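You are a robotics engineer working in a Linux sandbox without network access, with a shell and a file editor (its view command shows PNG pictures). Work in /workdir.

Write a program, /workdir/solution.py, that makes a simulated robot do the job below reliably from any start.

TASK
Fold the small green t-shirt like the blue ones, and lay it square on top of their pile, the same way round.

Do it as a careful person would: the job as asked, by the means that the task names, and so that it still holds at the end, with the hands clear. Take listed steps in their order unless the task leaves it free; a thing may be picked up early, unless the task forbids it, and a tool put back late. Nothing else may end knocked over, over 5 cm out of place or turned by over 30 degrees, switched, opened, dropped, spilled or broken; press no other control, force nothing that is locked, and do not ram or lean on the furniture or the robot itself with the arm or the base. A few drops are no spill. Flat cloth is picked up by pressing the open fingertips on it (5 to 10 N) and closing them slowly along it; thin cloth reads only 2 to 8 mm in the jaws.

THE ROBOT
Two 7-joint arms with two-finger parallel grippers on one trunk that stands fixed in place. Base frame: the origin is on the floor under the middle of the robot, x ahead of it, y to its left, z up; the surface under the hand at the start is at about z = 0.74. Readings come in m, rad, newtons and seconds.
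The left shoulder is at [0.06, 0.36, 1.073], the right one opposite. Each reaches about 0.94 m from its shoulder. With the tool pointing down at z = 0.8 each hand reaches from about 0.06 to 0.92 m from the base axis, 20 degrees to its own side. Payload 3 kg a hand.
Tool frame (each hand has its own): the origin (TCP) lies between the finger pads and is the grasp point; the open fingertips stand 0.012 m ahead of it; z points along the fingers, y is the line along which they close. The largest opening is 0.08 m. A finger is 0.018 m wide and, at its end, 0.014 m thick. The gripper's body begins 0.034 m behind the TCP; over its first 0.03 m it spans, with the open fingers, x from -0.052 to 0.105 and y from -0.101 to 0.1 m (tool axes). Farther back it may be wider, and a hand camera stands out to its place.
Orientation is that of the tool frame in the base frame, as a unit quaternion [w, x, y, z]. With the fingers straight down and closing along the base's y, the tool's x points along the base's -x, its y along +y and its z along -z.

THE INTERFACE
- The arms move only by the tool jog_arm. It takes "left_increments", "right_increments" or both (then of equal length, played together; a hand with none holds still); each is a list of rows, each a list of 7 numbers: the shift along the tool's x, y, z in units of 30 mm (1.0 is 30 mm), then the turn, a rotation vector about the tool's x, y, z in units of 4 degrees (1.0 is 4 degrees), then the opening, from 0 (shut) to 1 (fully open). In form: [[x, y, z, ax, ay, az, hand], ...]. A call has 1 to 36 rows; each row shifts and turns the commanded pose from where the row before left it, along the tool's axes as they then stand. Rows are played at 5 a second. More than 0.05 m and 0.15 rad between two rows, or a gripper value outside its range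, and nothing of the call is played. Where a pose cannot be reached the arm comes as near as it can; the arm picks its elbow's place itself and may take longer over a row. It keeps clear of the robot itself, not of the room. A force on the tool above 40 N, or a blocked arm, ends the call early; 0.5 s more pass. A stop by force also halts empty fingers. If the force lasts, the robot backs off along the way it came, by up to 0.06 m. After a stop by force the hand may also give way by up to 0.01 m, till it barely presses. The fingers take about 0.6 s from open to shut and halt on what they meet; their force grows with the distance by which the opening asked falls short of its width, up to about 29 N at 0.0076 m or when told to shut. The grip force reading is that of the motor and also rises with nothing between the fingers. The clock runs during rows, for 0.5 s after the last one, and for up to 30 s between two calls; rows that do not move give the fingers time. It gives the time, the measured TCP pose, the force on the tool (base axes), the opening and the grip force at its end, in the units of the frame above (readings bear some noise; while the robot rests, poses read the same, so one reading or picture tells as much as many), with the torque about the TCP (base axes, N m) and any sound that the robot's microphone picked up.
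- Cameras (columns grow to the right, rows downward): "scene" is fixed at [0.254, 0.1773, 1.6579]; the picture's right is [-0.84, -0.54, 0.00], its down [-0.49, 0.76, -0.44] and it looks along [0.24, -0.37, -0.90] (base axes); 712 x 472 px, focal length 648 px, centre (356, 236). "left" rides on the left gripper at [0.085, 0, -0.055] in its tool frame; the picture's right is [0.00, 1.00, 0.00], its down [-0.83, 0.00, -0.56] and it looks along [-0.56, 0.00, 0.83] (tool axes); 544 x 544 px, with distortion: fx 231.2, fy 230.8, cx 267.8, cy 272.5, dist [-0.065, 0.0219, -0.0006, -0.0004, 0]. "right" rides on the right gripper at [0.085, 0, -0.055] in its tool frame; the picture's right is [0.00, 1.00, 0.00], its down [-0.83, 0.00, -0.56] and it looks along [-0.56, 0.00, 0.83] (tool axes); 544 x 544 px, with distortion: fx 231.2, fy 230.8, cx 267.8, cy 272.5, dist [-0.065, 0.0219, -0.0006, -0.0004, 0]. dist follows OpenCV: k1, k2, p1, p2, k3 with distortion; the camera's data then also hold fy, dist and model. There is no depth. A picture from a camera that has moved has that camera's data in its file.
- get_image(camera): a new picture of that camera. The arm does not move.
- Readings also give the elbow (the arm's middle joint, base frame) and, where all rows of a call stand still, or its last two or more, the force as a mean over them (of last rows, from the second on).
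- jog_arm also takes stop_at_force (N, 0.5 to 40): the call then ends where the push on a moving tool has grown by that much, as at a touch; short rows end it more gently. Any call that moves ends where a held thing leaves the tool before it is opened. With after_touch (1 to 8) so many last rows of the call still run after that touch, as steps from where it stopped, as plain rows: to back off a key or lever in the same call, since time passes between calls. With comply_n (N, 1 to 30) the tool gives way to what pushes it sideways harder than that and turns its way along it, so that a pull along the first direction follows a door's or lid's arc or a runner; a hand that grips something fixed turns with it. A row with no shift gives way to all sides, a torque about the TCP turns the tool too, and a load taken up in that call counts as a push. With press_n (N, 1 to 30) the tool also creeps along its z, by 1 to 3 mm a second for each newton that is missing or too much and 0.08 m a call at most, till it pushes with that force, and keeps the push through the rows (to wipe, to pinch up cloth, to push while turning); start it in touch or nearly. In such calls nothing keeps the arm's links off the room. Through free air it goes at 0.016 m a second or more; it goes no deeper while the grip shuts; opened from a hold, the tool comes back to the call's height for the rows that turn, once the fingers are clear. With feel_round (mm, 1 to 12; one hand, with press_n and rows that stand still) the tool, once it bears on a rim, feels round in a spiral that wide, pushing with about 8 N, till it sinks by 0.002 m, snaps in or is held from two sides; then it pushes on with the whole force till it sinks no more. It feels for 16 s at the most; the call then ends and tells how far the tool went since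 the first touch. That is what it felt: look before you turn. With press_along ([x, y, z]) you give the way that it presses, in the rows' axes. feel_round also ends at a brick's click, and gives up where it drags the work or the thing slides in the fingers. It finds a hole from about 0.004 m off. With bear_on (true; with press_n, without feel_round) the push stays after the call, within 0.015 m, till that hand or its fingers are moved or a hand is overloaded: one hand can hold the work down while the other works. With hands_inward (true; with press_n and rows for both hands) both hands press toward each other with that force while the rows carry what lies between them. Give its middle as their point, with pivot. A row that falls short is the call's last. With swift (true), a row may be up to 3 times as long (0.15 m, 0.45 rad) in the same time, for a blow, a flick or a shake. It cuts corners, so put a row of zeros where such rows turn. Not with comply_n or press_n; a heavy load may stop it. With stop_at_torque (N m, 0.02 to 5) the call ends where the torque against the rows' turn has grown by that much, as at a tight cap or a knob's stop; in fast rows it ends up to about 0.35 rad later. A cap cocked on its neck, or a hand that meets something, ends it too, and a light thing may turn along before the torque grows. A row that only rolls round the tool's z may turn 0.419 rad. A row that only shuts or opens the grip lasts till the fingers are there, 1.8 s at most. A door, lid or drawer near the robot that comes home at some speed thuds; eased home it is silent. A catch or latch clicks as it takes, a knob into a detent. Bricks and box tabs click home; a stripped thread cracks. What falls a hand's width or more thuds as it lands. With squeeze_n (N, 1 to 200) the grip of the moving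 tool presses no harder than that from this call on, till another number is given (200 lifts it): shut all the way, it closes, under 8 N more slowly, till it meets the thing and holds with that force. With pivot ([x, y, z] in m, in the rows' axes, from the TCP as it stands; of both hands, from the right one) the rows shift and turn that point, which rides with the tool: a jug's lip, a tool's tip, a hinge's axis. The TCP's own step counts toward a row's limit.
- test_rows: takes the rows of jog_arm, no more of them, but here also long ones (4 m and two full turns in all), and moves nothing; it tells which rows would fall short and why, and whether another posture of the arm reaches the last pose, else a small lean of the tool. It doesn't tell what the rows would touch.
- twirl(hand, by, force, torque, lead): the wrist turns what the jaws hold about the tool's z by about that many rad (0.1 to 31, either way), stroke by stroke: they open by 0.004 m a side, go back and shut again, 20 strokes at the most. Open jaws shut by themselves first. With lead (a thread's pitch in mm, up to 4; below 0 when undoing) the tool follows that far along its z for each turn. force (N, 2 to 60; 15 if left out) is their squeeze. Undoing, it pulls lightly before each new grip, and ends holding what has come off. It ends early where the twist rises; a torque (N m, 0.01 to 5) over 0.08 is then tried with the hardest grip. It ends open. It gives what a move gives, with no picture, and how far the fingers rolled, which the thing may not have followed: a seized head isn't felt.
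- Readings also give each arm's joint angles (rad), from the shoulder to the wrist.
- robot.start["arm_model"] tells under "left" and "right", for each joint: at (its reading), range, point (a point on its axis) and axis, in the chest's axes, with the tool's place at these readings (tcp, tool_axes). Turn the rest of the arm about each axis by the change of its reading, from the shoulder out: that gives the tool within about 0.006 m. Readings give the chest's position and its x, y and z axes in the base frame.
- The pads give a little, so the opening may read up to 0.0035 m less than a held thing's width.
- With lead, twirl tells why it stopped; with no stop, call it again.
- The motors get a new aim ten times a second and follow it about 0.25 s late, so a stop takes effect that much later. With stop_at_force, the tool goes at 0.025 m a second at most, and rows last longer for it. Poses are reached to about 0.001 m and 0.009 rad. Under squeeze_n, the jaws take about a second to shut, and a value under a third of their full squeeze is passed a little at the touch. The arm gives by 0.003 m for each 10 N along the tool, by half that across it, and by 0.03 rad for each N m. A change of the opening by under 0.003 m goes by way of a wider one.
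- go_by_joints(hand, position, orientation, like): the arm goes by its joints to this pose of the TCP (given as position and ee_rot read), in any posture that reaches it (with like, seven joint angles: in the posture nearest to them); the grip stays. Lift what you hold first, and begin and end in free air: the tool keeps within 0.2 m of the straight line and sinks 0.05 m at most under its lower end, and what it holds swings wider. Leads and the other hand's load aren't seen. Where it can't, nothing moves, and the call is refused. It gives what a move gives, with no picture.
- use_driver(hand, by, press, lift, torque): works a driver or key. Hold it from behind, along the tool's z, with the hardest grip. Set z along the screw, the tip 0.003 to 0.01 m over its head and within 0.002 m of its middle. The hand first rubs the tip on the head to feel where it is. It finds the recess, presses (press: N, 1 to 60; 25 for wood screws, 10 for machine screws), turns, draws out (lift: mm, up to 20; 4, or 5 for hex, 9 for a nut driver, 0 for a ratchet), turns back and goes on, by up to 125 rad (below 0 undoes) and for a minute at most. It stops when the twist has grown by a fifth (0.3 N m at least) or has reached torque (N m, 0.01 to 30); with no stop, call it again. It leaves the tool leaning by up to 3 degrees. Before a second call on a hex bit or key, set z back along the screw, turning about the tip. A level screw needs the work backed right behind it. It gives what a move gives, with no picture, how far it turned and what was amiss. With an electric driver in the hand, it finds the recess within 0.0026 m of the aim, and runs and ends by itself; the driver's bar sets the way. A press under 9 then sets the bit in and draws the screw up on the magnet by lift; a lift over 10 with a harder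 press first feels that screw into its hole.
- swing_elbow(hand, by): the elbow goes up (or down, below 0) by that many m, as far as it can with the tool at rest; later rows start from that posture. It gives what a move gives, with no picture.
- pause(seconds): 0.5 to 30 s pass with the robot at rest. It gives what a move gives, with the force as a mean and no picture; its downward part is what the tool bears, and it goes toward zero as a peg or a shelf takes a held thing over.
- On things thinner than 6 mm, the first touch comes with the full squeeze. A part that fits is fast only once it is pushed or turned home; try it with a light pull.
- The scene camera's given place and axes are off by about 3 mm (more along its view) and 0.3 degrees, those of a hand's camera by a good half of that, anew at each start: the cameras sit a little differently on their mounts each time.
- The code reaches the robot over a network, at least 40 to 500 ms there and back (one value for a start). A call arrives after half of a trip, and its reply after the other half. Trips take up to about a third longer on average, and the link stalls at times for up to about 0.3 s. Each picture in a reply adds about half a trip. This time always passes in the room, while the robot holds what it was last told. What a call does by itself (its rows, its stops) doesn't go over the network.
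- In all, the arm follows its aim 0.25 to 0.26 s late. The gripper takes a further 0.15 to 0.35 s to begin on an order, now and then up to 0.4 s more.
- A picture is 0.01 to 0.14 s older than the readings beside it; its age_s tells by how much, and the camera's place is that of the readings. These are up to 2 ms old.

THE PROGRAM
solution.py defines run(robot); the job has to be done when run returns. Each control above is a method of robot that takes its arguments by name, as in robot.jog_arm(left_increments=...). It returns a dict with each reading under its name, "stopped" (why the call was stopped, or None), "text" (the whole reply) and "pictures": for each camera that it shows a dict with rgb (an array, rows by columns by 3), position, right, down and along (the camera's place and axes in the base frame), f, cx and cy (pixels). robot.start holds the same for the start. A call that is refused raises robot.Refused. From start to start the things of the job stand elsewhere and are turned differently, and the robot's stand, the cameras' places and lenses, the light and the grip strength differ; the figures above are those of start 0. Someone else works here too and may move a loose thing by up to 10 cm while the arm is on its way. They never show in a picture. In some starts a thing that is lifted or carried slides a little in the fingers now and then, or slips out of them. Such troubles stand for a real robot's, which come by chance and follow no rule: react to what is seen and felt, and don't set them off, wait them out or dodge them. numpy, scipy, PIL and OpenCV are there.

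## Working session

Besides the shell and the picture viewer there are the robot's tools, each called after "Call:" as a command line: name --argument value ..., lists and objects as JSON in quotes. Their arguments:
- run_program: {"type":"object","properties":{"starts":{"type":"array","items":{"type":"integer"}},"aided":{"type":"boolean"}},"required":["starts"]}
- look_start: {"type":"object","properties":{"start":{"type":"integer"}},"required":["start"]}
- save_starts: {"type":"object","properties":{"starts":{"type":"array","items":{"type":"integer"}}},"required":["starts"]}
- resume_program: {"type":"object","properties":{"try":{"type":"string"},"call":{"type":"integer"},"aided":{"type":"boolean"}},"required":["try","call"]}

Start 0 reads:
t: 0.0
left_position: [0.4523, 0.2555, 0.9763]
left_ee_rot: [0.0, 0.0, 1.0, 0.0]
left_force: [0.4, 0.3, 0.3]
left_wrist_torque: [-0.02, 0.0, 0.02]
left_opening: 0.08
left_grasp_force: 0.0
left_joint angles: [0.162, -0.288, 0.101, 2.651, 0.04, 0.777, 0.23]
left_elbow: [0.0499, 0.3551, 1.3983]
right_position: [0.6288, -0.2647, 0.9844]
right_ee_rot: [0.0, 0.0, 1.0, 0.0]
right_force: [0.4, 0.3, -0.4]
right_wrist_torque: [-0.01, 0.04, -0.01]
right_opening: 0.0801
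right_grasp_force: 0.1
right_joint angles: [0.091, 0.182, 0.077, 2.07, -0.017, 0.89, 0.178]
right_elbow: [0.1938, -0.3388, 1.3686]
chest position: [-0.0001, 0.0002, 1.0731]
chest axes: [[1.0, 0.0004, 0.0], [-0.0004, 1.0, 0.0], [0.0, 0.0, 1.0]]
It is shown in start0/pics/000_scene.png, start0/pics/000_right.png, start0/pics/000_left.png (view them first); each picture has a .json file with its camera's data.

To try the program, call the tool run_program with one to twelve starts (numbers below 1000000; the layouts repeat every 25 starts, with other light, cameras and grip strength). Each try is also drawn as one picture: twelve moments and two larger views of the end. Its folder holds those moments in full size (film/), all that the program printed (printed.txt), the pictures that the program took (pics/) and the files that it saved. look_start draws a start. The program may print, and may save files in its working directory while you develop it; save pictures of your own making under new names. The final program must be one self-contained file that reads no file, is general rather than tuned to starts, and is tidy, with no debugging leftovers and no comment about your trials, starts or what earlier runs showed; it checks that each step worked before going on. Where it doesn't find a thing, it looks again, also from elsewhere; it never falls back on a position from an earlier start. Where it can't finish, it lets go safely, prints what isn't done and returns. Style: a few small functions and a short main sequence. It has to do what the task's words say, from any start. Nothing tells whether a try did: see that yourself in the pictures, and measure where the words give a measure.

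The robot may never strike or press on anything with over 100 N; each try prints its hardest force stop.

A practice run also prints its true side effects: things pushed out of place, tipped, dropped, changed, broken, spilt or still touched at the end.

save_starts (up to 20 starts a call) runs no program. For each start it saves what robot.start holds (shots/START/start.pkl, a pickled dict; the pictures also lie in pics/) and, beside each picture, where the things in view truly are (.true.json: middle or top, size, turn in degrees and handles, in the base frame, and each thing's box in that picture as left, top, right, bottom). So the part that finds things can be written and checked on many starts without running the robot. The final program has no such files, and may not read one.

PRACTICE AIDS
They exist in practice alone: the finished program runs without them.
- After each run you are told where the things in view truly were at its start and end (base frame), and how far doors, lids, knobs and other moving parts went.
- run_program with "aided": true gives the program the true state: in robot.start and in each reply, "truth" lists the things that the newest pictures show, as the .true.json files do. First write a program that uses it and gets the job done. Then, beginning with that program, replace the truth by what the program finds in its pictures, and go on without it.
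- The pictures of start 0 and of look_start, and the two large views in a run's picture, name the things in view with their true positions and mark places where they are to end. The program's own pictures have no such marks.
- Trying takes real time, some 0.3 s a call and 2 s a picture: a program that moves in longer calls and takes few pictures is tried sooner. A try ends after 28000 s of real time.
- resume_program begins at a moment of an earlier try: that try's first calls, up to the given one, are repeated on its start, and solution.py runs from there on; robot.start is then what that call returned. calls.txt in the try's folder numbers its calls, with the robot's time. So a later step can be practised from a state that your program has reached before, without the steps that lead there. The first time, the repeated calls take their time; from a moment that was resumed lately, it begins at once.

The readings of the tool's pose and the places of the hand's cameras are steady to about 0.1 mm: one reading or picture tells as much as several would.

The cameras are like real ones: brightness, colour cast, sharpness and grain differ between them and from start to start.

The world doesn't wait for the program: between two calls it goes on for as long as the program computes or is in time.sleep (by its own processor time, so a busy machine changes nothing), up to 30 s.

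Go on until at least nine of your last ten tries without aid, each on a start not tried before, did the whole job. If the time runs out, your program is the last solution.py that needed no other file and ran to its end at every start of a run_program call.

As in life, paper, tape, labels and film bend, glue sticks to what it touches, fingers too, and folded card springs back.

```bash
cd /workdir; ls -laR . | head -50; cat start0/pics/*.json; nproc; free -g; python3 -V; pip list 2>/dev/null | head -60
```

```text
.:
total 16
drwxr-xr-x  4 agent agent 4096 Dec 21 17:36 .
drwxr-xr-x 22 root  root  4096 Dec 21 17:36 ..
drwxr-xr-x  2 agent agent 4096 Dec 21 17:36 pics
drwxr-xr-x  3 agent agent 4096 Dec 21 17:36 start0

./pics:
total 8
drwxr-xr-x 2 agent agent 4096 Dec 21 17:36 .
drwxr-xr-x 4 agent agent 4096 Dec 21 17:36 ..

./start0:
total 12
drwxr-xr-x 3 agent agent 4096 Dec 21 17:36 .
drwxr-xr-x 4 agent agent 4096 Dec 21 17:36 ..
drwxr-xr-x 2 agent agent 4096 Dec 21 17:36 pics

./start0/pics:
total 1060
drwxr-xr-x 2 agent agent   4096 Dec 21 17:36 .
drwxr-xr-x 3 agent agent   4096 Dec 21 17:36 ..
-rw-r--r-- 1 agent agent    274 Jan  1  1970 000_left.json
-rw-r--r-- 1 agent agent 303101 Jan  1  1970 000_left.png
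-rw-r--r-- 1 agent agent    275 Jan  1  1970 000_right.json
-rw-r--r-- 1 agent agent 299336 Jan  1  1970 000_right.png
-rw-r--r-- 1 agent agent    198 Jan  1  1970 000_scene.json
-rw-r--r-- 1 agent agent 455669 Jan  1  1970 000_scene.png
{"position": [0.3664, 0.2544, 1.0318], "right": [-0.001, 1.0, -0.0002], "down": [0.8261, 0.0008, 0.5635], "along": [0.5635, 0.0004, -0.8261], "f": 231.2, "cx": 267.8, "cy": 272.5, "fy": 230.8, "dist": [-0.065, 0.0219, -0.0006, -0.0004, 0], "model": "radial", "age_s": 0.023}{"position": [0.5442, -0.2663, 1.0387], "right": [-0.0011, 1.0, -0.0004], "down": [0.8262, 0.001, 0.5633], "along": [0.5633, 0.0003, -0.8262], "f": 231.2, "cx": 267.8, "cy": 272.5, "fy": 230.8, "dist": [-0.065, 0.0219, -0.0006, -0.0004, 0], "model": "radial", "age_s": 0.044}{"position": [0.254, 0.1773, 1.6579], "right": [-0.8417, -0.5399, 0.0], "down": [-0.4855, 0.7569, -0.4375], "along": [0.2362, -0.3683, -0.8992], "f": 648.4, "cx": 356.0, "cy": 236.0, "age_s": 0.115}2
               total        used        free      shared  buff/cache   available
Mem:               3           0           3           0           0           3
Swap:              0           0           0
Python 3.13.15
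```

View /workdir/start0/pics/000_scene.png

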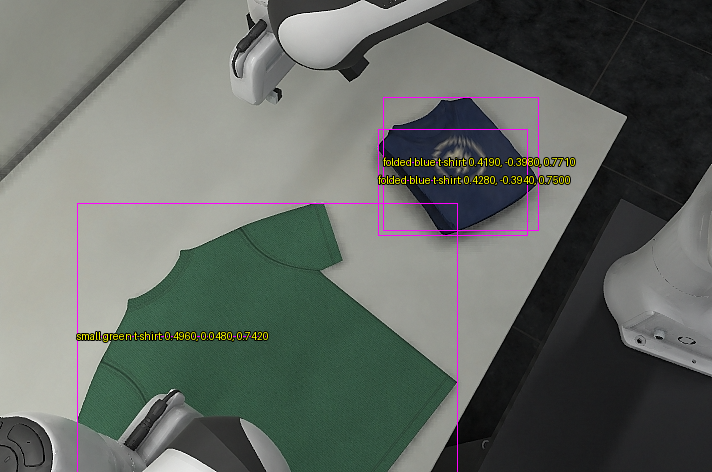

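View /workdir/start0/pics/000_left.png

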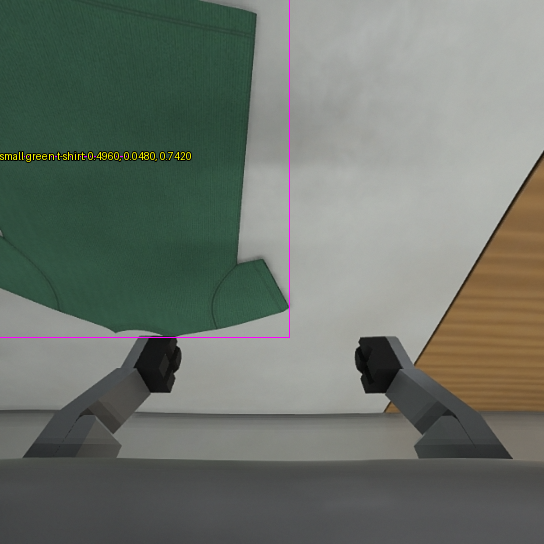

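View /workdir/start0/pics/000_right.png

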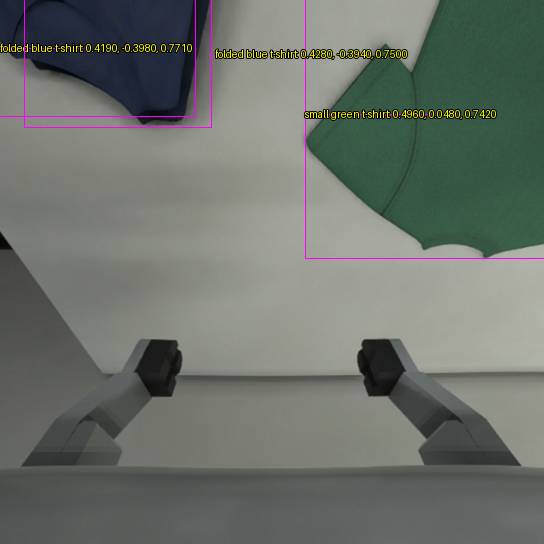

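Call:
save_starts --starts '[0,1,2,3,4,5,6,7,8,9,10,11,12,13,14,15,16,17,18,19]'

```text
shots/0: start.pkl, pics/000_scene.true.json, pics/000_right.true.json, pics/000_left.true.json
shots/1: start.pkl, pics/000_scene.true.json, pics/000_right.true.json, pics/000_left.true.json
shots/2: start.pkl, pics/000_scene.true.json, pics/000_right.true.json, pics/000_left.true.json
shots/3: start.pkl, pics/000_scene.true.json, pics/000_right.true.json, pics/000_left.true.json
shots/4: start.pkl, pics/000_scene.true.json, pics/000_right.true.json, pics/000_left.true.json
shots/5: start.pkl, pics/000_scene.true.json, pics/000_right.true.json, pics/000_left.true.json
shots/6: start.pkl, pics/000_scene.true.json, pics/000_right.true.json, pics/000_left.true.json
shots/7: start.pkl, pics/000_scene.true.json, pics/000_right.true.json, pics/000_left.true.json
shots/8: start.pkl, pics/000_scene.true.json, pics/000_right.true.json, pics/000_left.true.json
shots/9: start.pkl, pics/000_scene.true.json, pics/000_right.true.json, pics/000_left.true.json
shots/10: start.pkl, pics/000_scene.true.json, pics/000_right.true.json, pics/000_left.true.json
shots/11: start.pkl, pics/000_scene.true.json, pics/000_right.true.json, pics/000_left.true.json
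shots/12: start.pkl, pics/000_scene.true.json, pics/000_right.true.json, pics/000_left.true.json
shots/13: start.pkl, pics/000_scene.true.json, pics/000_right.true.json, pics/000_left.true.json
shots/14: start.pkl, pics/000_scene.true.json, pics/000_right.true.json, pics/000_left.true.json
shots/15: start.pkl, pics/000_scene.true.json, pics/000_right.true.json, pics/000_left.true.json
shots/16: start.pkl, pics/000_scene.true.json, pics/000_right.true.json, pics/000_left.true.json
shots/17: start.pkl, pics/000_scene.true.json, pics/000_right.true.json, pics/000_left.true.json
shots/18: start.pkl, pics/000_scene.true.json, pics/000_right.true.json, pics/000_left.true.json
shots/19: start.pkl, pics/000_scene.true.json, pics/000_right.true.json, pics/000_left.true.json
```

Call:
look_start --start 1

```text
t: 0.0
left_position: [0.5896, 0.3369, 1.0501]
left_ee_rot: [0.0, 0.0, 1.0, 0.0]
left_force: [0.2, -1.0, 0.1]
left_wrist_torque: [0.0, -0.03, -0.01]
left_opening: 0.0801
left_grasp_force: 0.1
left_joint angles: [0.049, -0.03, -0.005, 2.161, 0.0, 1.011, 0.045]
left_elbow: [0.1304, 0.3557, 1.3924]
right_position: [0.5101, -0.1676, 0.9923]
right_ee_rot: [0.0, -0.001, 1.0, 0.0]
right_force: [-0.9, 0.1, -0.4]
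right_wrist_torque: [-0.01, -0.02, 0.02]
right_opening: 0.08
right_grasp_force: 0.0
right_joint angles: [0.319, -0.07, 0.084, 2.37, 0.007, 0.841, 0.396]
right_elbow: [0.1148, -0.3352, 1.3927]
chest position: [0.0002, 0.0001, 1.073]
chest axes: [[1.0, 0.0004, 0.0], [-0.0004, 1.0, 0.0], [0.0, 0.0, 1.0]]
pictures: runs/002_start1/pics/000_scene.png, runs/002_start1/pics/000_right.png, runs/002_start1/pics/000_left.png
```

```bash
cd /workdir; ls -R shots/0 runs; cat shots/0/pics/*.true.json; python3 -c "
import pickle,numpy as np
s=pickle.load(open('shots/0/start.pkl','rb'))
for k,v in s.items():
    if k=='pictures':
        for c,p in v.items(): print(c,{a:(b.shape if hasattr(b,'shape') and b.ndim>1 else b) for a,b in p.items()})
    else: print(k,v)
"; python3 -c "
import cv2,scipy,numpy;print(cv2.__version__,scipy.__version__,numpy.__version__)
import matplotlib"
```

```text
runs:
002_start1

runs/002_start1:
pics

runs/002_start1/pics:
000_left.json
000_left.png
000_right.json
000_right.png
000_scene.json
000_scene.png

shots/0:
pics
start.pkl

shots/0/pics:
000_left.json
000_left.png
000_left.true.json
000_right.json
000_right.png
000_right.true.json
000_scene.json
000_scene.png
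000_scene.true.json
{"time_s": 0.0, "things": [{"name": "small green t-shirt", "centre": [0.496, 0.048, 0.742], "corners": [[0.244, -0.085, 0.742], [0.576, -0.217, 0.743], [0.644, 0.283, 0.743], [0.289, 0.245, 0.742]], "top_z": 0.748, "box": [-30, -25, 289, 337]}, {"name": "folded blue t-shirt", "centre": [0.419, -0.398, 0.771], "size": [0.189, 0.229, 0.021], "yaw": -115.0, "tilt": 0, "foot_top_z": [0.761, 0.782]}, {"name": "folded blue t-shirt", "centre": [0.428, -0.394, 0.75], "size": [0.189, 0.229, 0.021], "yaw": -118.0, "tilt": 0, "foot_top_z": [0.738, 0.762]}]}{"time_s": 0.0, "things": [{"name": "small green t-shirt", "centre": [0.496, 0.048, 0.742], "corners": [[0.244, -0.085, 0.742], [0.576, -0.217, 0.743], [0.644, 0.283, 0.743], [0.289, 0.245, 0.742]], "top_z": 0.748, "box": [305, -24, 564, 258]}, {"name": "folded blue t-shirt", "centre": [0.419, -0.398, 0.771], "size": [0.189, 0.229, 0.021], "yaw": -115.0, "tilt": 0, "foot_top_z": [0.761, 0.782], "box": [-30, -25, 195, 116]}, {"name": "folded blue t-shirt", "centre": [0.428, -0.394, 0.75], "size": [0.189, 0.229, 0.021], "yaw": -118.0, "tilt": 0, "foot_top_z": [0.738, 0.762], "box": [24, -16, 211, 127]}]}{"time_s": 0.0, "things": [{"name": "small green t-shirt", "centre": [0.496, 0.048, 0.742], "corners": [[0.244, -0.085, 0.742], [0.576, -0.217, 0.743], [0.644, 0.283, 0.743], [0.289, 0.245, 0.742]], "top_z": 0.748, "box": [77, 203, 457, 472]}, {"name": "folded blue t-shirt", "centre": [0.419, -0.398, 0.771], "size": [0.189, 0.229, 0.021], "yaw": -115.0, "tilt": 0, "foot_top_z": [0.761, 0.782], "box": [383, 97, 538, 230]}, {"name": "folded blue t-shirt", "centre": [0.428, -0.394, 0.75], "size": [0.189, 0.229, 0.021], "yaw": -118.0, "tilt": 0, "foot_top_z": [0.738, 0.762], "box": [378, 129, 527, 235]}]}stopped None
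text t: 0.0
left_position: [0.4523, 0.2555, 0.9763]
left_ee_rot: [0.0, 0.0, 1.0, 0.0]
left_force: [0.4, 0.3, 0.3]
left_wrist_torque: [-0.02, 0.0, 0.02]
left_opening: 0.08
left_grasp_force: 0.0
left_joint angles: [0.162, -0.288, 0.101, 2.651, 0.04, 0.777, 0.23]
left_elbow: [0.0499, 0.3551, 1.3983]
right_position: [0.6288, -0.2647, 0.9844]
right_ee_rot: [0.0, 0.0, 1.0, 0.0]
right_force: [0.4, 0.3, -0.4]
right_wrist_torque: [-0.01, 0.04, -0.01]
right_opening: 0.0801
right_grasp_force: 0.1
right_joint angles: [0.091, 0.182, 0.077, 2.07, -0.017, 0.89, 0.178]
right_elbow: [0.1938, -0.3388, 1.3686]
chest position: [-0.0001, 0.0002, 1.0731]
chest axes: [[1.0, 0.0004, 0.0], [-0.0004, 1.0, 0.0], [0.0, 0.0, 1.0]]
t 0.0
left_position [0.4523, 0.2555, 0.9763]
left_ee_rot [0.0, 0.0, 1.0, 0.0]
left_force [0.4, 0.3, 0.3]
left_wrist_torque [-0.02, 0.0, 0.02]
left_opening 0.08
left_grasp_force 0.0
left_joint angles [0.162, -0.288, 0.101, 2.651, 0.04, 0.777, 0.23]
left_elbow [0.0499, 0.3551, 1.3983]
right_position [0.6288, -0.2647, 0.9844]
right_ee_rot [0.0, 0.0, 1.0, 0.0]
right_force [0.4, 0.3, -0.4]
right_wrist_torque [-0.01, 0.04, -0.01]
right_opening 0.0801
right_grasp_force 0.1
right_joint angles [0.091, 0.182, 0.077, 2.07, -0.017, 0.89, 0.178]
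right_elbow [0.1938, -0.3388, 1.3686]
chest position [-0.0001, 0.0002, 1.0731]
chest axes [[1.0, 0.0004, 0.0], [-0.0004, 1.0, 0.0], [0.0, 0.0, 1.0]]
scene {'position': array([0.254 , 0.1773, 1.6579]), 'right': array([-0.8417, -0.5399,  0.    ]), 'down': array([-0.4855,  0.7569, -0.4375]), 'along': array([ 0.2362, -0.3683, -0.8992]), 'f': 648.4, 'cx': 356.0, 'cy': 236.0, 'age_s': 0.115, 'rgb': (472, 712, 3)}
right {'position': array([ 0.5442, -0.2663,  1.0387]), 'right': array([-1.1e-03,  1.0e+00, -4.0e-04]), 'down': array([0.8262, 0.001 , 0.5633]), 'along': array([ 5.633e-01,  3.000e-04, -8.262e-01]), 'f': 231.2, 'cx': 267.8, 'cy': 272.5, 'fy': 230.8, 'dist': array([-0.065 ,  0.0219, -0.0006, -0.0004,  0.    ]), 'model': 'radial', 'age_s': 0.044, 'rgb': (544, 544, 3)}
left {'position': array([0.3664, 0.2544, 1.0318]), 'right': array([-1.e-03,  1.e+00, -2.e-04]), 'down': array([8.261e-01, 8.000e-04, 5.635e-01]), 'along': array([ 5.635e-01,  4.000e-04, -8.261e-01]), 'f': 231.2, 'cx': 267.8, 'cy': 272.5, 'fy': 230.8, 'dist': array([-0.065 ,  0.0219, -0.0006, -0.0004,  0.    ]), 'model': 'radial', 'age_s': 0.023, 'rgb': (544, 544, 3)}
arm_model {'left': {'at': [0.16249, -0.28728, 0.10088, 2.65063, 0.04067, 0.7772, 0.23073], 'range': [[-2.86234, 2.86234], [-1.72788, 1.72788], [-2.86234, 2.86234], [0.10472, 3.03687], [-2.86234, 2.86234], [-0.57596, 3.12414], [-3.64774, 2.07694]], 'point': [[0.06, 0.36, 0.0], [0.06, 0.36, 0.0], [-0.0283, 0.3745, 0.3031], [0.048, 0.3535, 0.3263], [0.3666, 0.2754, 0.1104], [0.3666, 0.2754, 0.1104], [0.4523, 0.2553, 0.0034]], 'axis': [[0.0, 0.0, -1.0], [0.1618, 0.9868, 0.0], [0.2795, -0.0458, -0.959], [0.2563, 0.9662, 0.0285], [-0.6828, 0.1601, 0.7129], [0.2283, 0.9736, 0.0], [0.0, 0.0, 1.0]], 'slides': [False, False, False, False, False, False, False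], 'tcp': [0.4523, 0.2553, -0.0966], 'tool_axes': [[-1.0, -0.0004, 0.0], [-0.0004, 1.0, 0.0], [0.0, 0.0, -1.0]]}, 'right': {'at': [0.09058, 0.18169, 0.07714, 2.07014, -0.01798, 0.89029, 0.1775], 'range': [[-2.86234, 2.86234], [-1.72788, 1.72788], [-2.86234, 2.86234], [0.10472, 3.03687], [-2.86234, 2.86234], [-0.57596, 3.12414], [-3.64774, 2.07694]], 'point': [[0.06, -0.36, 0.0], [0.06, -0.36, 0.0], [0.1169, -0.3548, 0.3108], [0.1969, -0.3412, 0.2959], [0.542, -0.2807, 0.1185], [0.542, -0.2807, 0.1185], [0.6286, -0.2651, 0.0115]], 'axis': [[0.0, 0.0, 1.0], [-0.0905, 0.9959, 0.0], [0.1799, 0.0163, 0.9835], [-0.1657, 0.9861, 0.0139], [0.765, 0.1375, -0.6292], [-0.1769, 0.9842, 0.0], [0.0, 0.0, -1.0]], 'slides': [False, False, False, False, False, False, False], 'tcp': [0.6286, -0.2651, -0.0885], 'tool_axes': [[-1.0, -0.0004, 0.0], [-0.0004, 1.0, 0.0], [0.0, 0.0, -1.0]]}}
4.12.0 1.16.1 2.3.5Traceback (most recent call last):
  File "<string>", line 3, in <module>
    import matplotlib
ModuleNotFoundError: No module named 'matplotlib'
```

Call:
save_starts --starts '[20,21,22,23,24]'

```text
shots/20: start.pkl, pics/000_scene.true.json, pics/000_right.true.json, pics/000_left.true.json
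shots/21: start.pkl, pics/000_scene.true.json, pics/000_right.true.json, pics/000_left.true.json
shots/22: start.pkl, pics/000_scene.true.json, pics/000_right.true.json, pics/000_left.true.json
shots/23: start.pkl, pics/000_scene.true.json, pics/000_right.true.json, pics/000_left.true.json
shots/24: start.pkl, pics/000_scene.true.json, pics/000_right.true.json, pics/000_left.true.json
```

```bash
cd /workdir; mkdir -p dev; cat > dev/ov.py <<'E'
import pickle,json,numpy as np,cv2
ims=[]
for i in range(25):
    s=pickle.load(open(f'shots/{i}/start.pkl','rb'))
    t=json.load(open(f'shots/{i}/pics/000_scene.true.json'))
    p=s['pictures']['scene']
    print(i,'cam',p['position'],p['along'],p['f'],p['rgb'].shape,'L',s['left_position'],'R',s['right_position'],'chest',s['chest position'])
    for th in t['things']:
        print('    ',{k:v for k,v in th.items() if k not in('box',)})
    im=cv2.resize(p['rgb'][...,::-1],(534,354)); cv2.putText(im,str(i),(5,25),0,0.9,(0,0,255),2); ims.append(im)
while len(ims)<27: ims.append(ims[0]*0)
for k in range(3):
    cv2.imwrite(f'dev/ov{k}.png',np.vstack([np.hstack(ims[k*9+3*r:k*9+3*r+3]) for r in range(3)]))
E
python3 dev/ov.py
```

```text
0 cam [0.254  0.1773 1.6579] [ 0.2362 -0.3683 -0.8992] 648.4 (472, 712, 3) L [0.4523, 0.2555, 0.9763] R [0.6288, -0.2647, 0.9844] chest [-0.0001, 0.0002, 1.0731]
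     {'name': 'small green t-shirt', 'centre': [0.496, 0.048, 0.742], 'corners': [[0.244, -0.085, 0.742], [0.576, -0.217, 0.743], [0.644, 0.283, 0.743], [0.289, 0.245, 0.742]], 'top_z': 0.748}
     {'name': 'folded blue t-shirt', 'centre': [0.419, -0.398, 0.771], 'size': [0.189, 0.229, 0.021], 'yaw': -115.0, 'tilt': 0, 'foot_top_z': [0.761, 0.782]}
     {'name': 'folded blue t-shirt', 'centre': [0.428, -0.394, 0.75], 'size': [0.189, 0.229, 0.021], 'yaw': -118.0, 'tilt': 0, 'foot_top_z': [0.738, 0.762]}
1 cam [0.309  0.0755 1.6957] [ 0.0862 -0.0336 -0.9957] 648.4 (472, 712, 3) L [0.5896, 0.3369, 1.0501] R [0.5101, -0.1676, 0.9923] chest [0.0002, 0.0001, 1.073]
     {'name': 'small green t-shirt', 'centre': [0.511, 0.053, 0.742], 'corners': [[0.275, -0.106, 0.742], [0.618, -0.203, 0.743], [0.634, 0.302, 0.743], [0.285, 0.227, 0.742]], 'top_z': 0.748}
     {'name': 'folded blue t-shirt', 'centre': [0.537, -0.328, 0.771], 'size': [0.189, 0.229, 0.021], 'yaw': -115.0, 'tilt': 0, 'foot_top_z': [0.761, 0.782]}
     {'name': 'folded blue t-shirt', 'centre': [0.546, -0.324, 0.75], 'size': [0.189, 0.229, 0.021], 'yaw': -117.0, 'tilt': 0, 'foot_top_z': [0.738, 0.762]}
2 cam [ 0.2413 -0.0652  1.6202] [ 0.2077  0.0698 -0.9757] 648.4 (472, 712, 3) L [0.511, 0.2127, 1.0157] R [0.4838, -0.2175, 1.0471] chest [0.0, -0.0001, 1.0731]
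     {'name': 'small green t-shirt', 'centre': [0.542, 0.006, 0.742], 'corners': [[0.3, -0.145, 0.742], [0.639, -0.254, 0.743], [0.674, 0.25, 0.743], [0.322, 0.187, 0.742]], 'top_z': 0.748}
     {'name': 'folded blue t-shirt', 'centre': [0.433, -0.423, 0.771], 'size': [0.189, 0.229, 0.021], 'yaw': -69.0, 'tilt': 0, 'foot_top_z': [0.761, 0.782]}
     {'name': 'folded blue t-shirt', 'centre': [0.441, -0.414, 0.75], 'size': [0.189, 0.229, 0.021], 'yaw': -71.0, 'tilt': 0, 'foot_top_z': [0.738, 0.762]}
3 cam [0.2263 0.1967 1.6494] [ 0.2693 -0.2952 -0.9167] 648.4 (472, 712, 3) L [0.5654, 0.353, 1.0377] R [0.5278, -0.1063, 1.0545] chest [-0.0001, -0.0002, 1.0731]
     {'name': 'small green t-shirt', 'centre': [0.494, 0.133, 0.742], 'corners': [[0.241, 0.264, 0.742], [0.289, -0.066, 0.742], [0.644, -0.1, 0.743], [0.571, 0.399, 0.743]], 'top_z': 0.749}
     {'name': 'folded blue t-shirt', 'centre': [0.531, -0.332, 0.771], 'size': [0.189, 0.229, 0.021], 'yaw': -111.0, 'tilt': 0, 'foot_top_z': [0.761, 0.782]}
     {'name': 'folded blue t-shirt', 'centre': [0.54, -0.328, 0.75], 'size': [0.189, 0.229, 0.021], 'yaw': -114.0, 'tilt': 0, 'foot_top_z': [0.738, 0.762]}
4 cam [ 0.6018 -0.0703  1.672 ] [-0.2574  0.0345 -0.9657] 648.4 (472, 712, 3) L [0.4947, 0.1478, 0.9959] R [0.5615, -0.3524, 1.0751] chest [0.0001, 0.0002, 1.073]
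     {'name': 'small green t-shirt', 'centre': [0.558, -0.02, 0.742], 'corners': [[0.292, 0.082, 0.742], [0.376, -0.24, 0.742], [0.733, -0.235, 0.743], [0.605, 0.253, 0.743]], 'top_z': 0.748}
     {'name': 'folded blue t-shirt', 'centre': [0.573, -0.525, 0.771], 'size': [0.189, 0.229, 0.021], 'yaw': -98.0, 'tilt': 0, 'foot_top_z': [0.761, 0.782]}
     {'name': 'folded blue t-shirt', 'centre': [0.582, -0.529, 0.75], 'size': [0.189, 0.229, 0.021], 'yaw': -101.0, 'tilt': 0, 'foot_top_z': [0.738, 0.762]}
5 cam [0.2868 0.1505 1.6385] [ 0.3    -0.2383 -0.9237] 648.0 (472, 712, 3) L [0.4935, 0.2558, 1.0532] R [0.6678, -0.1827, 1.0092] chest [-0.0001, -0.0002, 1.0729]
     {'name': 'small green t-shirt', 'centre': [0.584, 0.101, 0.742], 'corners': [[0.315, 0.196, 0.742], [0.408, -0.123, 0.742], [0.764, -0.11, 0.743], [0.624, 0.375, 0.743]], 'top_z': 0.748}
     {'name': 'folded blue t-shirt', 'centre': [0.485, -0.384, 0.771], 'size': [0.189, 0.229, 0.021], 'yaw': -80.0, 'tilt': 0, 'foot_top_z': [0.761, 0.782]}
     {'name': 'folded blue t-shirt', 'centre': [0.496, -0.372, 0.75], 'size': [0.189, 0.229, 0.021], 'yaw': -83.0, 'tilt': 0, 'foot_top_z': [0.738, 0.762]}
6 cam [0.1616 0.166  1.5969] [ 0.4095 -0.2175 -0.886 ] 648.4 (472, 712, 3) L [0.6023, 0.3452, 0.9818] R [0.5128, -0.1191, 1.068] chest [-0.0, -0.0001, 1.073]
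     {'name': 'small green t-shirt', 'centre': [0.509, 0.071, 0.742], 'corners': [[0.273, -0.088, 0.742], [0.616, -0.185, 0.743], [0.632, 0.32, 0.743], [0.283, 0.245, 0.742]], 'top_z': 0.748}
     {'name': 'folded blue t-shirt', 'centre': [0.538, -0.318, 0.771], 'size': [0.189, 0.229, 0.021], 'yaw': -81.0, 'tilt': 0, 'foot_top_z': [0.761, 0.782]}
     {'name': 'folded blue t-shirt', 'centre': [0.549, -0.306, 0.75], 'size': [0.189, 0.229, 0.021], 'yaw': -83.0, 'tilt': 0, 'foot_top_z': [0.738, 0.762]}
7 cam [0.6568 0.1226 1.6722] [-0.2472 -0.0894 -0.9648] 648.4 (472, 712, 3) L [0.5532, 0.3597, 1.0423] R [0.6438, -0.1582, 1.0357] chest [-0.0001, 0.0, 1.0728]
     {'name': 'small green t-shirt', 'centre': [0.626, 0.09, 0.742], 'corners': [[0.352, 0.01, 0.742], [0.65, -0.186, 0.743], [0.818, 0.29, 0.743], [0.463, 0.324, 0.742]], 'top_z': 0.748}
     {'name': 'folded blue t-shirt', 'centre': [0.497, -0.37, 0.771], 'size': [0.189, 0.229, 0.021], 'yaw': -87.0, 'tilt': 0, 'foot_top_z': [0.761, 0.782]}
     {'name': 'folded blue t-shirt', 'centre': [0.509, -0.364, 0.75], 'size': [0.189, 0.229, 0.021], 'yaw': -89.0, 'tilt': 0, 'foot_top_z': [0.738, 0.762]}
8 cam [0.4689 0.1202 1.7037] [-0.1234 -0.1303 -0.9838] 648.4 (472, 712, 3) L [0.5709, 0.3415, 0.98] R [0.5126, -0.2417, 1.0014] chest [0.0, 0.0002, 1.0729]
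     {'name': 'small green t-shirt', 'centre': [0.542, 0.051, 0.742], 'corners': [[0.274, 0.147, 0.742], [0.365, -0.173, 0.742], [0.721, -0.161, 0.743], [0.583, 0.325, 0.743]], 'top_z': 0.748}
     {'name': 'folded blue t-shirt', 'centre': [0.41, -0.391, 0.771], 'size': [0.189, 0.229, 0.021], 'yaw': -93.0, 'tilt': 0, 'foot_top_z': [0.761, 0.782]}
     {'name': 'folded blue t-shirt', 'centre': [0.42, -0.391, 0.75], 'size': [0.189, 0.229, 0.021], 'yaw': -96.0, 'tilt': 0, 'foot_top_z': [0.738, 0.762]}
9 cam [0.5623 0.1914 1.6537] [-0.2719 -0.1935 -0.9427] 648.4 (472, 712, 3) L [0.5287, 0.3645, 1.0391] R [0.537, -0.1289, 1.0317] chest [-0.0001, -0.0001, 1.073]
     {'name': 'small green t-shirt', 'centre': [0.476, 0.037, 0.742], 'corners': [[0.24, -0.124, 0.742], [0.584, -0.218, 0.743], [0.597, 0.286, 0.743], [0.249, 0.209, 0.742]], 'top_z': 0.748}
     {'name': 'folded blue t-shirt', 'centre': [0.456, -0.378, 0.771], 'size': [0.189, 0.229, 0.021], 'yaw': -81.0, 'tilt': 0, 'foot_top_z': [0.761, 0.782]}
     {'name': 'folded blue t-shirt', 'centre': [0.468, -0.367, 0.75], 'size': [0.189, 0.229, 0.021], 'yaw': -84.0, 'tilt': 0, 'foot_top_z': [0.738, 0.762]}
10 cam [0.287  0.1886 1.6198] [ 0.3659 -0.1389 -0.9202] 648.4 (472, 712, 3) L [0.5561, 0.3613, 1.0641] R [0.5499, -0.146, 1.0232] chest [-0.0001, -0.0001, 1.073]
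     {'name': 'small green t-shirt', 'centre': [0.66, 0.181, 0.742], 'corners': [[0.398, 0.067, 0.742], [0.718, -0.09, 0.743], [0.826, 0.403, 0.743], [0.469, 0.393, 0.742]], 'top_z': 0.748}
     {'name': 'folded blue t-shirt', 'centre': [0.666, -0.364, 0.771], 'size': [0.189, 0.229, 0.021], 'yaw': -65.0, 'tilt': 0, 'foot_top_z': [0.761, 0.782]}
     {'name': 'folded blue t-shirt', 'centre': [0.673, -0.359, 0.75], 'size': [0.189, 0.229, 0.021], 'yaw': -67.0, 'tilt': 0, 'foot_top_z': [0.738, 0.762]}
11 cam [ 0.3235 -0.0115  1.6497] [ 0.1549 -0.0796 -0.9847] 648.4 (472, 712, 3) L [0.4998, 0.1274, 1.033] R [0.5632, -0.3281, 1.0428] chest [-0.0, -0.0, 1.0731]
     {'name': 'small green t-shirt', 'centre': [0.544, -0.025, 0.742], 'corners': [[0.305, 0.131, 0.742], [0.321, -0.202, 0.742], [0.67, -0.271, 0.743], [0.647, 0.233, 0.743]], 'top_z': 0.748}
     {'name': 'folded blue t-shirt', 'centre': [0.533, -0.491, 0.771], 'size': [0.189, 0.229, 0.021], 'yaw': -96.0, 'tilt': 0, 'foot_top_z': [0.761, 0.782]}
     {'name': 'folded blue t-shirt', 'centre': [0.543, -0.493, 0.75], 'size': [0.189, 0.229, 0.021], 'yaw': -98.0, 'tilt': 0, 'foot_top_z': [0.738, 0.762]}
12 cam [0.5389 0.0982 1.6518] [-0.2618 -0.0457 -0.964 ] 648.4 (472, 712, 3) L [0.5326, 0.3909, 1.0096] R [0.5062, -0.1027, 0.977] chest [0.0001, 0.0, 1.0729]
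     {'name': 'small green t-shirt', 'centre': [0.458, 0.116, 0.742], 'corners': [[0.222, 0.276, 0.742], [0.232, -0.057, 0.742], [0.58, -0.132, 0.743], [0.565, 0.372, 0.743]], 'top_z': 0.748}
     {'name': 'folded blue t-shirt', 'centre': [0.414, -0.361, 0.771], 'size': [0.189, 0.229, 0.021], 'yaw': -70.0, 'tilt': 0, 'foot_top_z': [0.761, 0.782]}
     {'name': 'folded blue t-shirt', 'centre': [0.423, -0.352, 0.75], 'size': [0.189, 0.229, 0.021], 'yaw': -72.0, 'tilt': 0, 'foot_top_z': [0.738, 0.762]}
13 cam [0.2008 0.2417 1.5911] [ 0.282  -0.4846 -0.828 ] 648.4 (472, 712, 3) L [0.4924, 0.2152, 0.9984] R [0.4626, -0.2333, 1.0676] chest [-0.0001, 0.0, 1.0731]
     {'name': 'small green t-shirt', 'centre': [0.502, 0.004, 0.742], 'corners': [[0.254, -0.137, 0.742], [0.588, -0.258, 0.742], [0.643, 0.243, 0.743], [0.289, 0.194, 0.742]], 'top_z': 0.749}
     {'name': 'folded blue t-shirt', 'centre': [0.521, -0.428, 0.771], 'size': [0.189, 0.229, 0.021], 'yaw': -104.0, 'tilt': 0, 'foot_top_z': [0.761, 0.782]}
     {'name': 'folded blue t-shirt', 'centre': [0.531, -0.428, 0.75], 'size': [0.189, 0.229, 0.021], 'yaw': -107.0, 'tilt': 0, 'foot_top_z': [0.738, 0.762]}
14 cam [ 0.4963 -0.0552  1.6799] [-0.1961  0.0544 -0.9791] 648.4 (472, 712, 3) L [0.6046, 0.1826, 1.0495] R [0.6065, -0.259, 0.9767] chest [-0.0001, -0.0, 1.0728]
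     {'name': 'small green t-shirt', 'centre': [0.485, 0.0, 0.742], 'corners': [[0.248, 0.159, 0.742], [0.259, -0.173, 0.742], [0.608, -0.248, 0.743], [0.592, 0.256, 0.743]], 'top_z': 0.748}
     {'name': 'folded blue t-shirt', 'centre': [0.483, -0.433, 0.771], 'size': [0.189, 0.229, 0.021], 'yaw': -117.0, 'tilt': 0, 'foot_top_z': [0.761, 0.782]}
     {'name': 'folded blue t-shirt', 'centre': [0.491, -0.429, 0.75], 'size': [0.189, 0.229, 0.021], 'yaw': -120.0, 'tilt': 0, 'foot_top_z': [0.738, 0.762]}
15 cam [ 0.5741 -0.0682  1.6316] [-0.2765  0.0078 -0.961 ] 648.4 (472, 712, 3) L [0.5204, 0.0813, 0.9917] R [0.5477, -0.3011, 1.0669] chest [0.0, -0.0001, 1.0731]
     {'name': 'small green t-shirt', 'centre': [0.545, -0.069, 0.742], 'corners': [[0.277, 0.028, 0.742], [0.367, -0.293, 0.742], [0.724, -0.281, 0.743], [0.587, 0.205, 0.743]], 'top_z': 0.749}
     {'name': 'folded blue t-shirt', 'centre': [0.497, -0.54, 0.771], 'size': [0.189, 0.229, 0.021], 'yaw': -57.0, 'tilt': 0, 'foot_top_z': [0.761, 0.782]}
     {'name': 'folded blue t-shirt', 'centre': [0.502, -0.535, 0.75], 'size': [0.189, 0.229, 0.021], 'yaw': -60.0, 'tilt': 0, 'foot_top_z': [0.738, 0.762]}
16 cam [0.6265 0.0255 1.6222] [-0.2499  0.0547 -0.9667] 648.4 (472, 712, 3) L [0.4388, 0.2877, 0.982] R [0.5624, -0.1363, 1.0624] chest [0.0, 0.0002, 1.0732]
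     {'name': 'small green t-shirt', 'centre': [0.597, 0.107, 0.742], 'corners': [[0.348, 0.246, 0.742], [0.386, -0.085, 0.742], [0.74, -0.131, 0.743], [0.682, 0.371, 0.743]], 'top_z': 0.748}
     {'name': 'folded blue t-shirt', 'centre': [0.636, -0.35, 0.771], 'size': [0.189, 0.229, 0.021], 'yaw': -122.0, 'tilt': 0, 'foot_top_z': [0.761, 0.782]}
     {'name': 'folded blue t-shirt', 'centre': [0.644, -0.348, 0.75], 'size': [0.189, 0.229, 0.021], 'yaw': -125.0, 'tilt': 0, 'foot_top_z': [0.738, 0.762]}
17 cam [0.5724 0.1287 1.7049] [-0.2365 -0.1811 -0.9546] 648.4 (472, 712, 3) L [0.6261, 0.2608, 1.0748] R [0.5114, -0.2555, 0.987] chest [0.0, 0.0, 1.073]
     {'name': 'small green t-shirt', 'centre': [0.527, 0.028, 0.742], 'corners': [[0.267, -0.09, 0.742], [0.59, -0.242, 0.743], [0.689, 0.253, 0.743], [0.332, 0.237, 0.742]], 'top_z': 0.75}
     {'name': 'folded blue t-shirt', 'centre': [0.442, -0.496, 0.771], 'size': [0.189, 0.229, 0.021], 'yaw': -91.0, 'tilt': 0, 'foot_top_z': [0.761, 0.782]}
     {'name': 'folded blue t-shirt', 'centre': [0.452, -0.494, 0.75], 'size': [0.189, 0.229, 0.021], 'yaw': -93.0, 'tilt': 0, 'foot_top_z': [0.738, 0.762]}
18 cam [0.5636 0.087  1.6517] [-0.2802 -0.1067 -0.954 ] 648.4 (472, 712, 3) L [0.4782, 0.2081, 0.9906] R [0.6197, -0.1896, 1.0359] chest [0.0001, -0.0002, 1.0731]
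     {'name': 'small green t-shirt', 'centre': [0.486, 0.041, 0.742], 'corners': [[0.257, 0.211, 0.742], [0.252, -0.121, 0.742], [0.597, -0.213, 0.743], [0.605, 0.291, 0.743]], 'top_z': 0.748}
     {'name': 'folded blue t-shirt', 'centre': [0.421, -0.458, 0.771], 'size': [0.189, 0.229, 0.021], 'yaw': -112.0, 'tilt': 0, 'foot_top_z': [0.761, 0.782]}
     {'name': 'folded blue t-shirt', 'centre': [0.431, -0.454, 0.75], 'size': [0.189, 0.229, 0.021], 'yaw': -114.0, 'tilt': 0, 'foot_top_z': [0.738, 0.762]}
19 cam [ 0.6018 -0.0207  1.5982] [-0.2183  0.1234 -0.968 ] 648.4 (472, 712, 3) L [0.5702, 0.3273, 0.999] R [0.5035, -0.1092, 0.9834] chest [-0.0, 0.0001, 1.073]
     {'name': 'small green t-shirt', 'centre': [0.555, 0.122, 0.742], 'corners': [[0.321, 0.285, 0.742], [0.326, -0.048, 0.742], [0.674, -0.128, 0.743], [0.666, 0.376, 0.743]], 'top_z': 0.748}
     {'name': 'folded blue t-shirt', 'centre': [0.554, -0.409, 0.771], 'size': [0.189, 0.229, 0.021], 'yaw': -99.0, 'tilt': 0, 'foot_top_z': [0.761, 0.782]}
     {'name': 'folded blue t-shirt', 'centre': [0.564, -0.412, 0.75], 'size': [0.189, 0.229, 0.021], 'yaw': -102.0, 'tilt': 0, 'foot_top_z': [0.738, 0.762]}
20 cam [ 0.6635 -0.0376  1.6596] [-0.3642  0.0358 -0.9306] 648.4 (472, 712, 3) L [0.4965, 0.1965, 1.0068] R [0.6193, -0.321, 0.985] chest [0.0001, 0.0, 1.0729]
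     {'name': 'small green t-shirt', 'centre': [0.543, 0.009, 0.742], 'corners': [[0.277, 0.112, 0.742], [0.36, -0.21, 0.742], [0.717, -0.207, 0.743], [0.591, 0.281, 0.743]], 'top_z': 0.748}
     {'name': 'folded blue t-shirt', 'centre': [0.394, -0.386, 0.771], 'size': [0.189, 0.229, 0.021], 'yaw': -105.0, 'tilt': 0, 'foot_top_z': [0.761, 0.782]}
     {'name': 'folded blue t-shirt', 'centre': [0.404, -0.386, 0.75], 'size': [0.189, 0.229, 0.021], 'yaw': -108.0, 'tilt': 0, 'foot_top_z': [0.738, 0.762]}
21 cam [ 0.2564 -0.2084  1.6666] [ 0.2062  0.4257 -0.881 ] 648.4 (472, 712, 3) L [0.6315, 0.2287, 1.0282] R [0.6094, -0.2805, 0.9898] chest [-0.0, -0.0, 1.0729]
     {'name': 'small green t-shirt', 'centre': [0.469, 0.032, 0.742], 'corners': [[0.232, 0.19, 0.742], [0.244, -0.143, 0.742], [0.593, -0.215, 0.743], [0.574, 0.289, 0.743]], 'top_z': 0.748}
     {'name': 'folded blue t-shirt', 'centre': [0.554, -0.42, 0.771], 'size': [0.189, 0.229, 0.021], 'yaw': -58.0, 'tilt': 0, 'foot_top_z': [0.761, 0.782]}
     {'name': 'folded blue t-shirt', 'centre': [0.559, -0.415, 0.75], 'size': [0.189, 0.229, 0.021], 'yaw': -60.0, 'tilt': 0, 'foot_top_z': [0.738, 0.762]}
22 cam [0.5221 0.0714 1.6634] [-0.1927 -0.1247 -0.9733] 648.4 (472, 712, 3) L [0.5865, 0.2438, 1.0205] R [0.5109, -0.2137, 1.0053] chest [0.0001, 0.0001, 1.073]
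     {'name': 'small green t-shirt', 'centre': [0.536, 0.025, 0.742], 'corners': [[0.297, 0.181, 0.742], [0.313, -0.152, 0.742], [0.663, -0.221, 0.743], [0.639, 0.283, 0.743]], 'top_z': 0.748}
     {'name': 'folded blue t-shirt', 'centre': [0.491, -0.508, 0.771], 'size': [0.189, 0.229, 0.021], 'yaw': -91.0, 'tilt': 0, 'foot_top_z': [0.761, 0.782]}
     {'name': 'folded blue t-shirt', 'centre': [0.501, -0.506, 0.75], 'size': [0.189, 0.229, 0.021], 'yaw': -94.0, 'tilt': 0, 'foot_top_z': [0.738, 0.762]}
23 cam [ 0.3705 -0.0091  1.7426] [-0.0092  0.0311 -0.9995] 648.4 (472, 712, 3) L [0.5461, 0.3019, 1.0222] R [0.6376, -0.2842, 1.046] chest [-0.0001, -0.0, 1.0729]
     {'name': 'small green t-shirt', 'centre': [0.521, 0.072, 0.742], 'corners': [[0.275, -0.071, 0.742], [0.611, -0.19, 0.743], [0.66, 0.313, 0.743], [0.307, 0.26, 0.742]], 'top_z': 0.748}
     {'name': 'folded blue t-shirt', 'centre': [0.411, -0.37, 0.771], 'size': [0.189, 0.229, 0.021], 'yaw': -106.0, 'tilt': 0, 'foot_top_z': [0.761, 0.782]}
     {'name': 'folded blue t-shirt', 'centre': [0.421, -0.369, 0.75], 'size': [0.189, 0.229, 0.021], 'yaw': -109.0, 'tilt': 0, 'foot_top_z': [0.738, 0.762]}
24 cam [0.4978 0.0474 1.6413] [-0.1375 -0.0456 -0.9895] 648.4 (472, 712, 3) L [0.5595, 0.3019, 1.0037] R [0.5299, -0.1507, 1.0296] chest [-0.0001, -0.0, 1.0731]
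     {'name': 'small green t-shirt', 'centre': [0.548, 0.093, 0.742], 'corners': [[0.293, -0.034, 0.742], [0.621, -0.174, 0.743], [0.702, 0.324, 0.743], [0.346, 0.294, 0.742]], 'top_z': 0.748}
     {'name': 'folded blue t-shirt', 'centre': [0.532, -0.402, 0.771], 'size': [0.189, 0.229, 0.021], 'yaw': -121.0, 'tilt': 0, 'foot_top_z': [0.761, 0.782]}
     {'name': 'folded blue t-shirt', 'centre': [0.54, -0.399, 0.75], 'size': [0.189, 0.229, 0.021], 'yaw': -123.0, 'tilt': 0, 'foot_top_z': [0.738, 0.762]}
```

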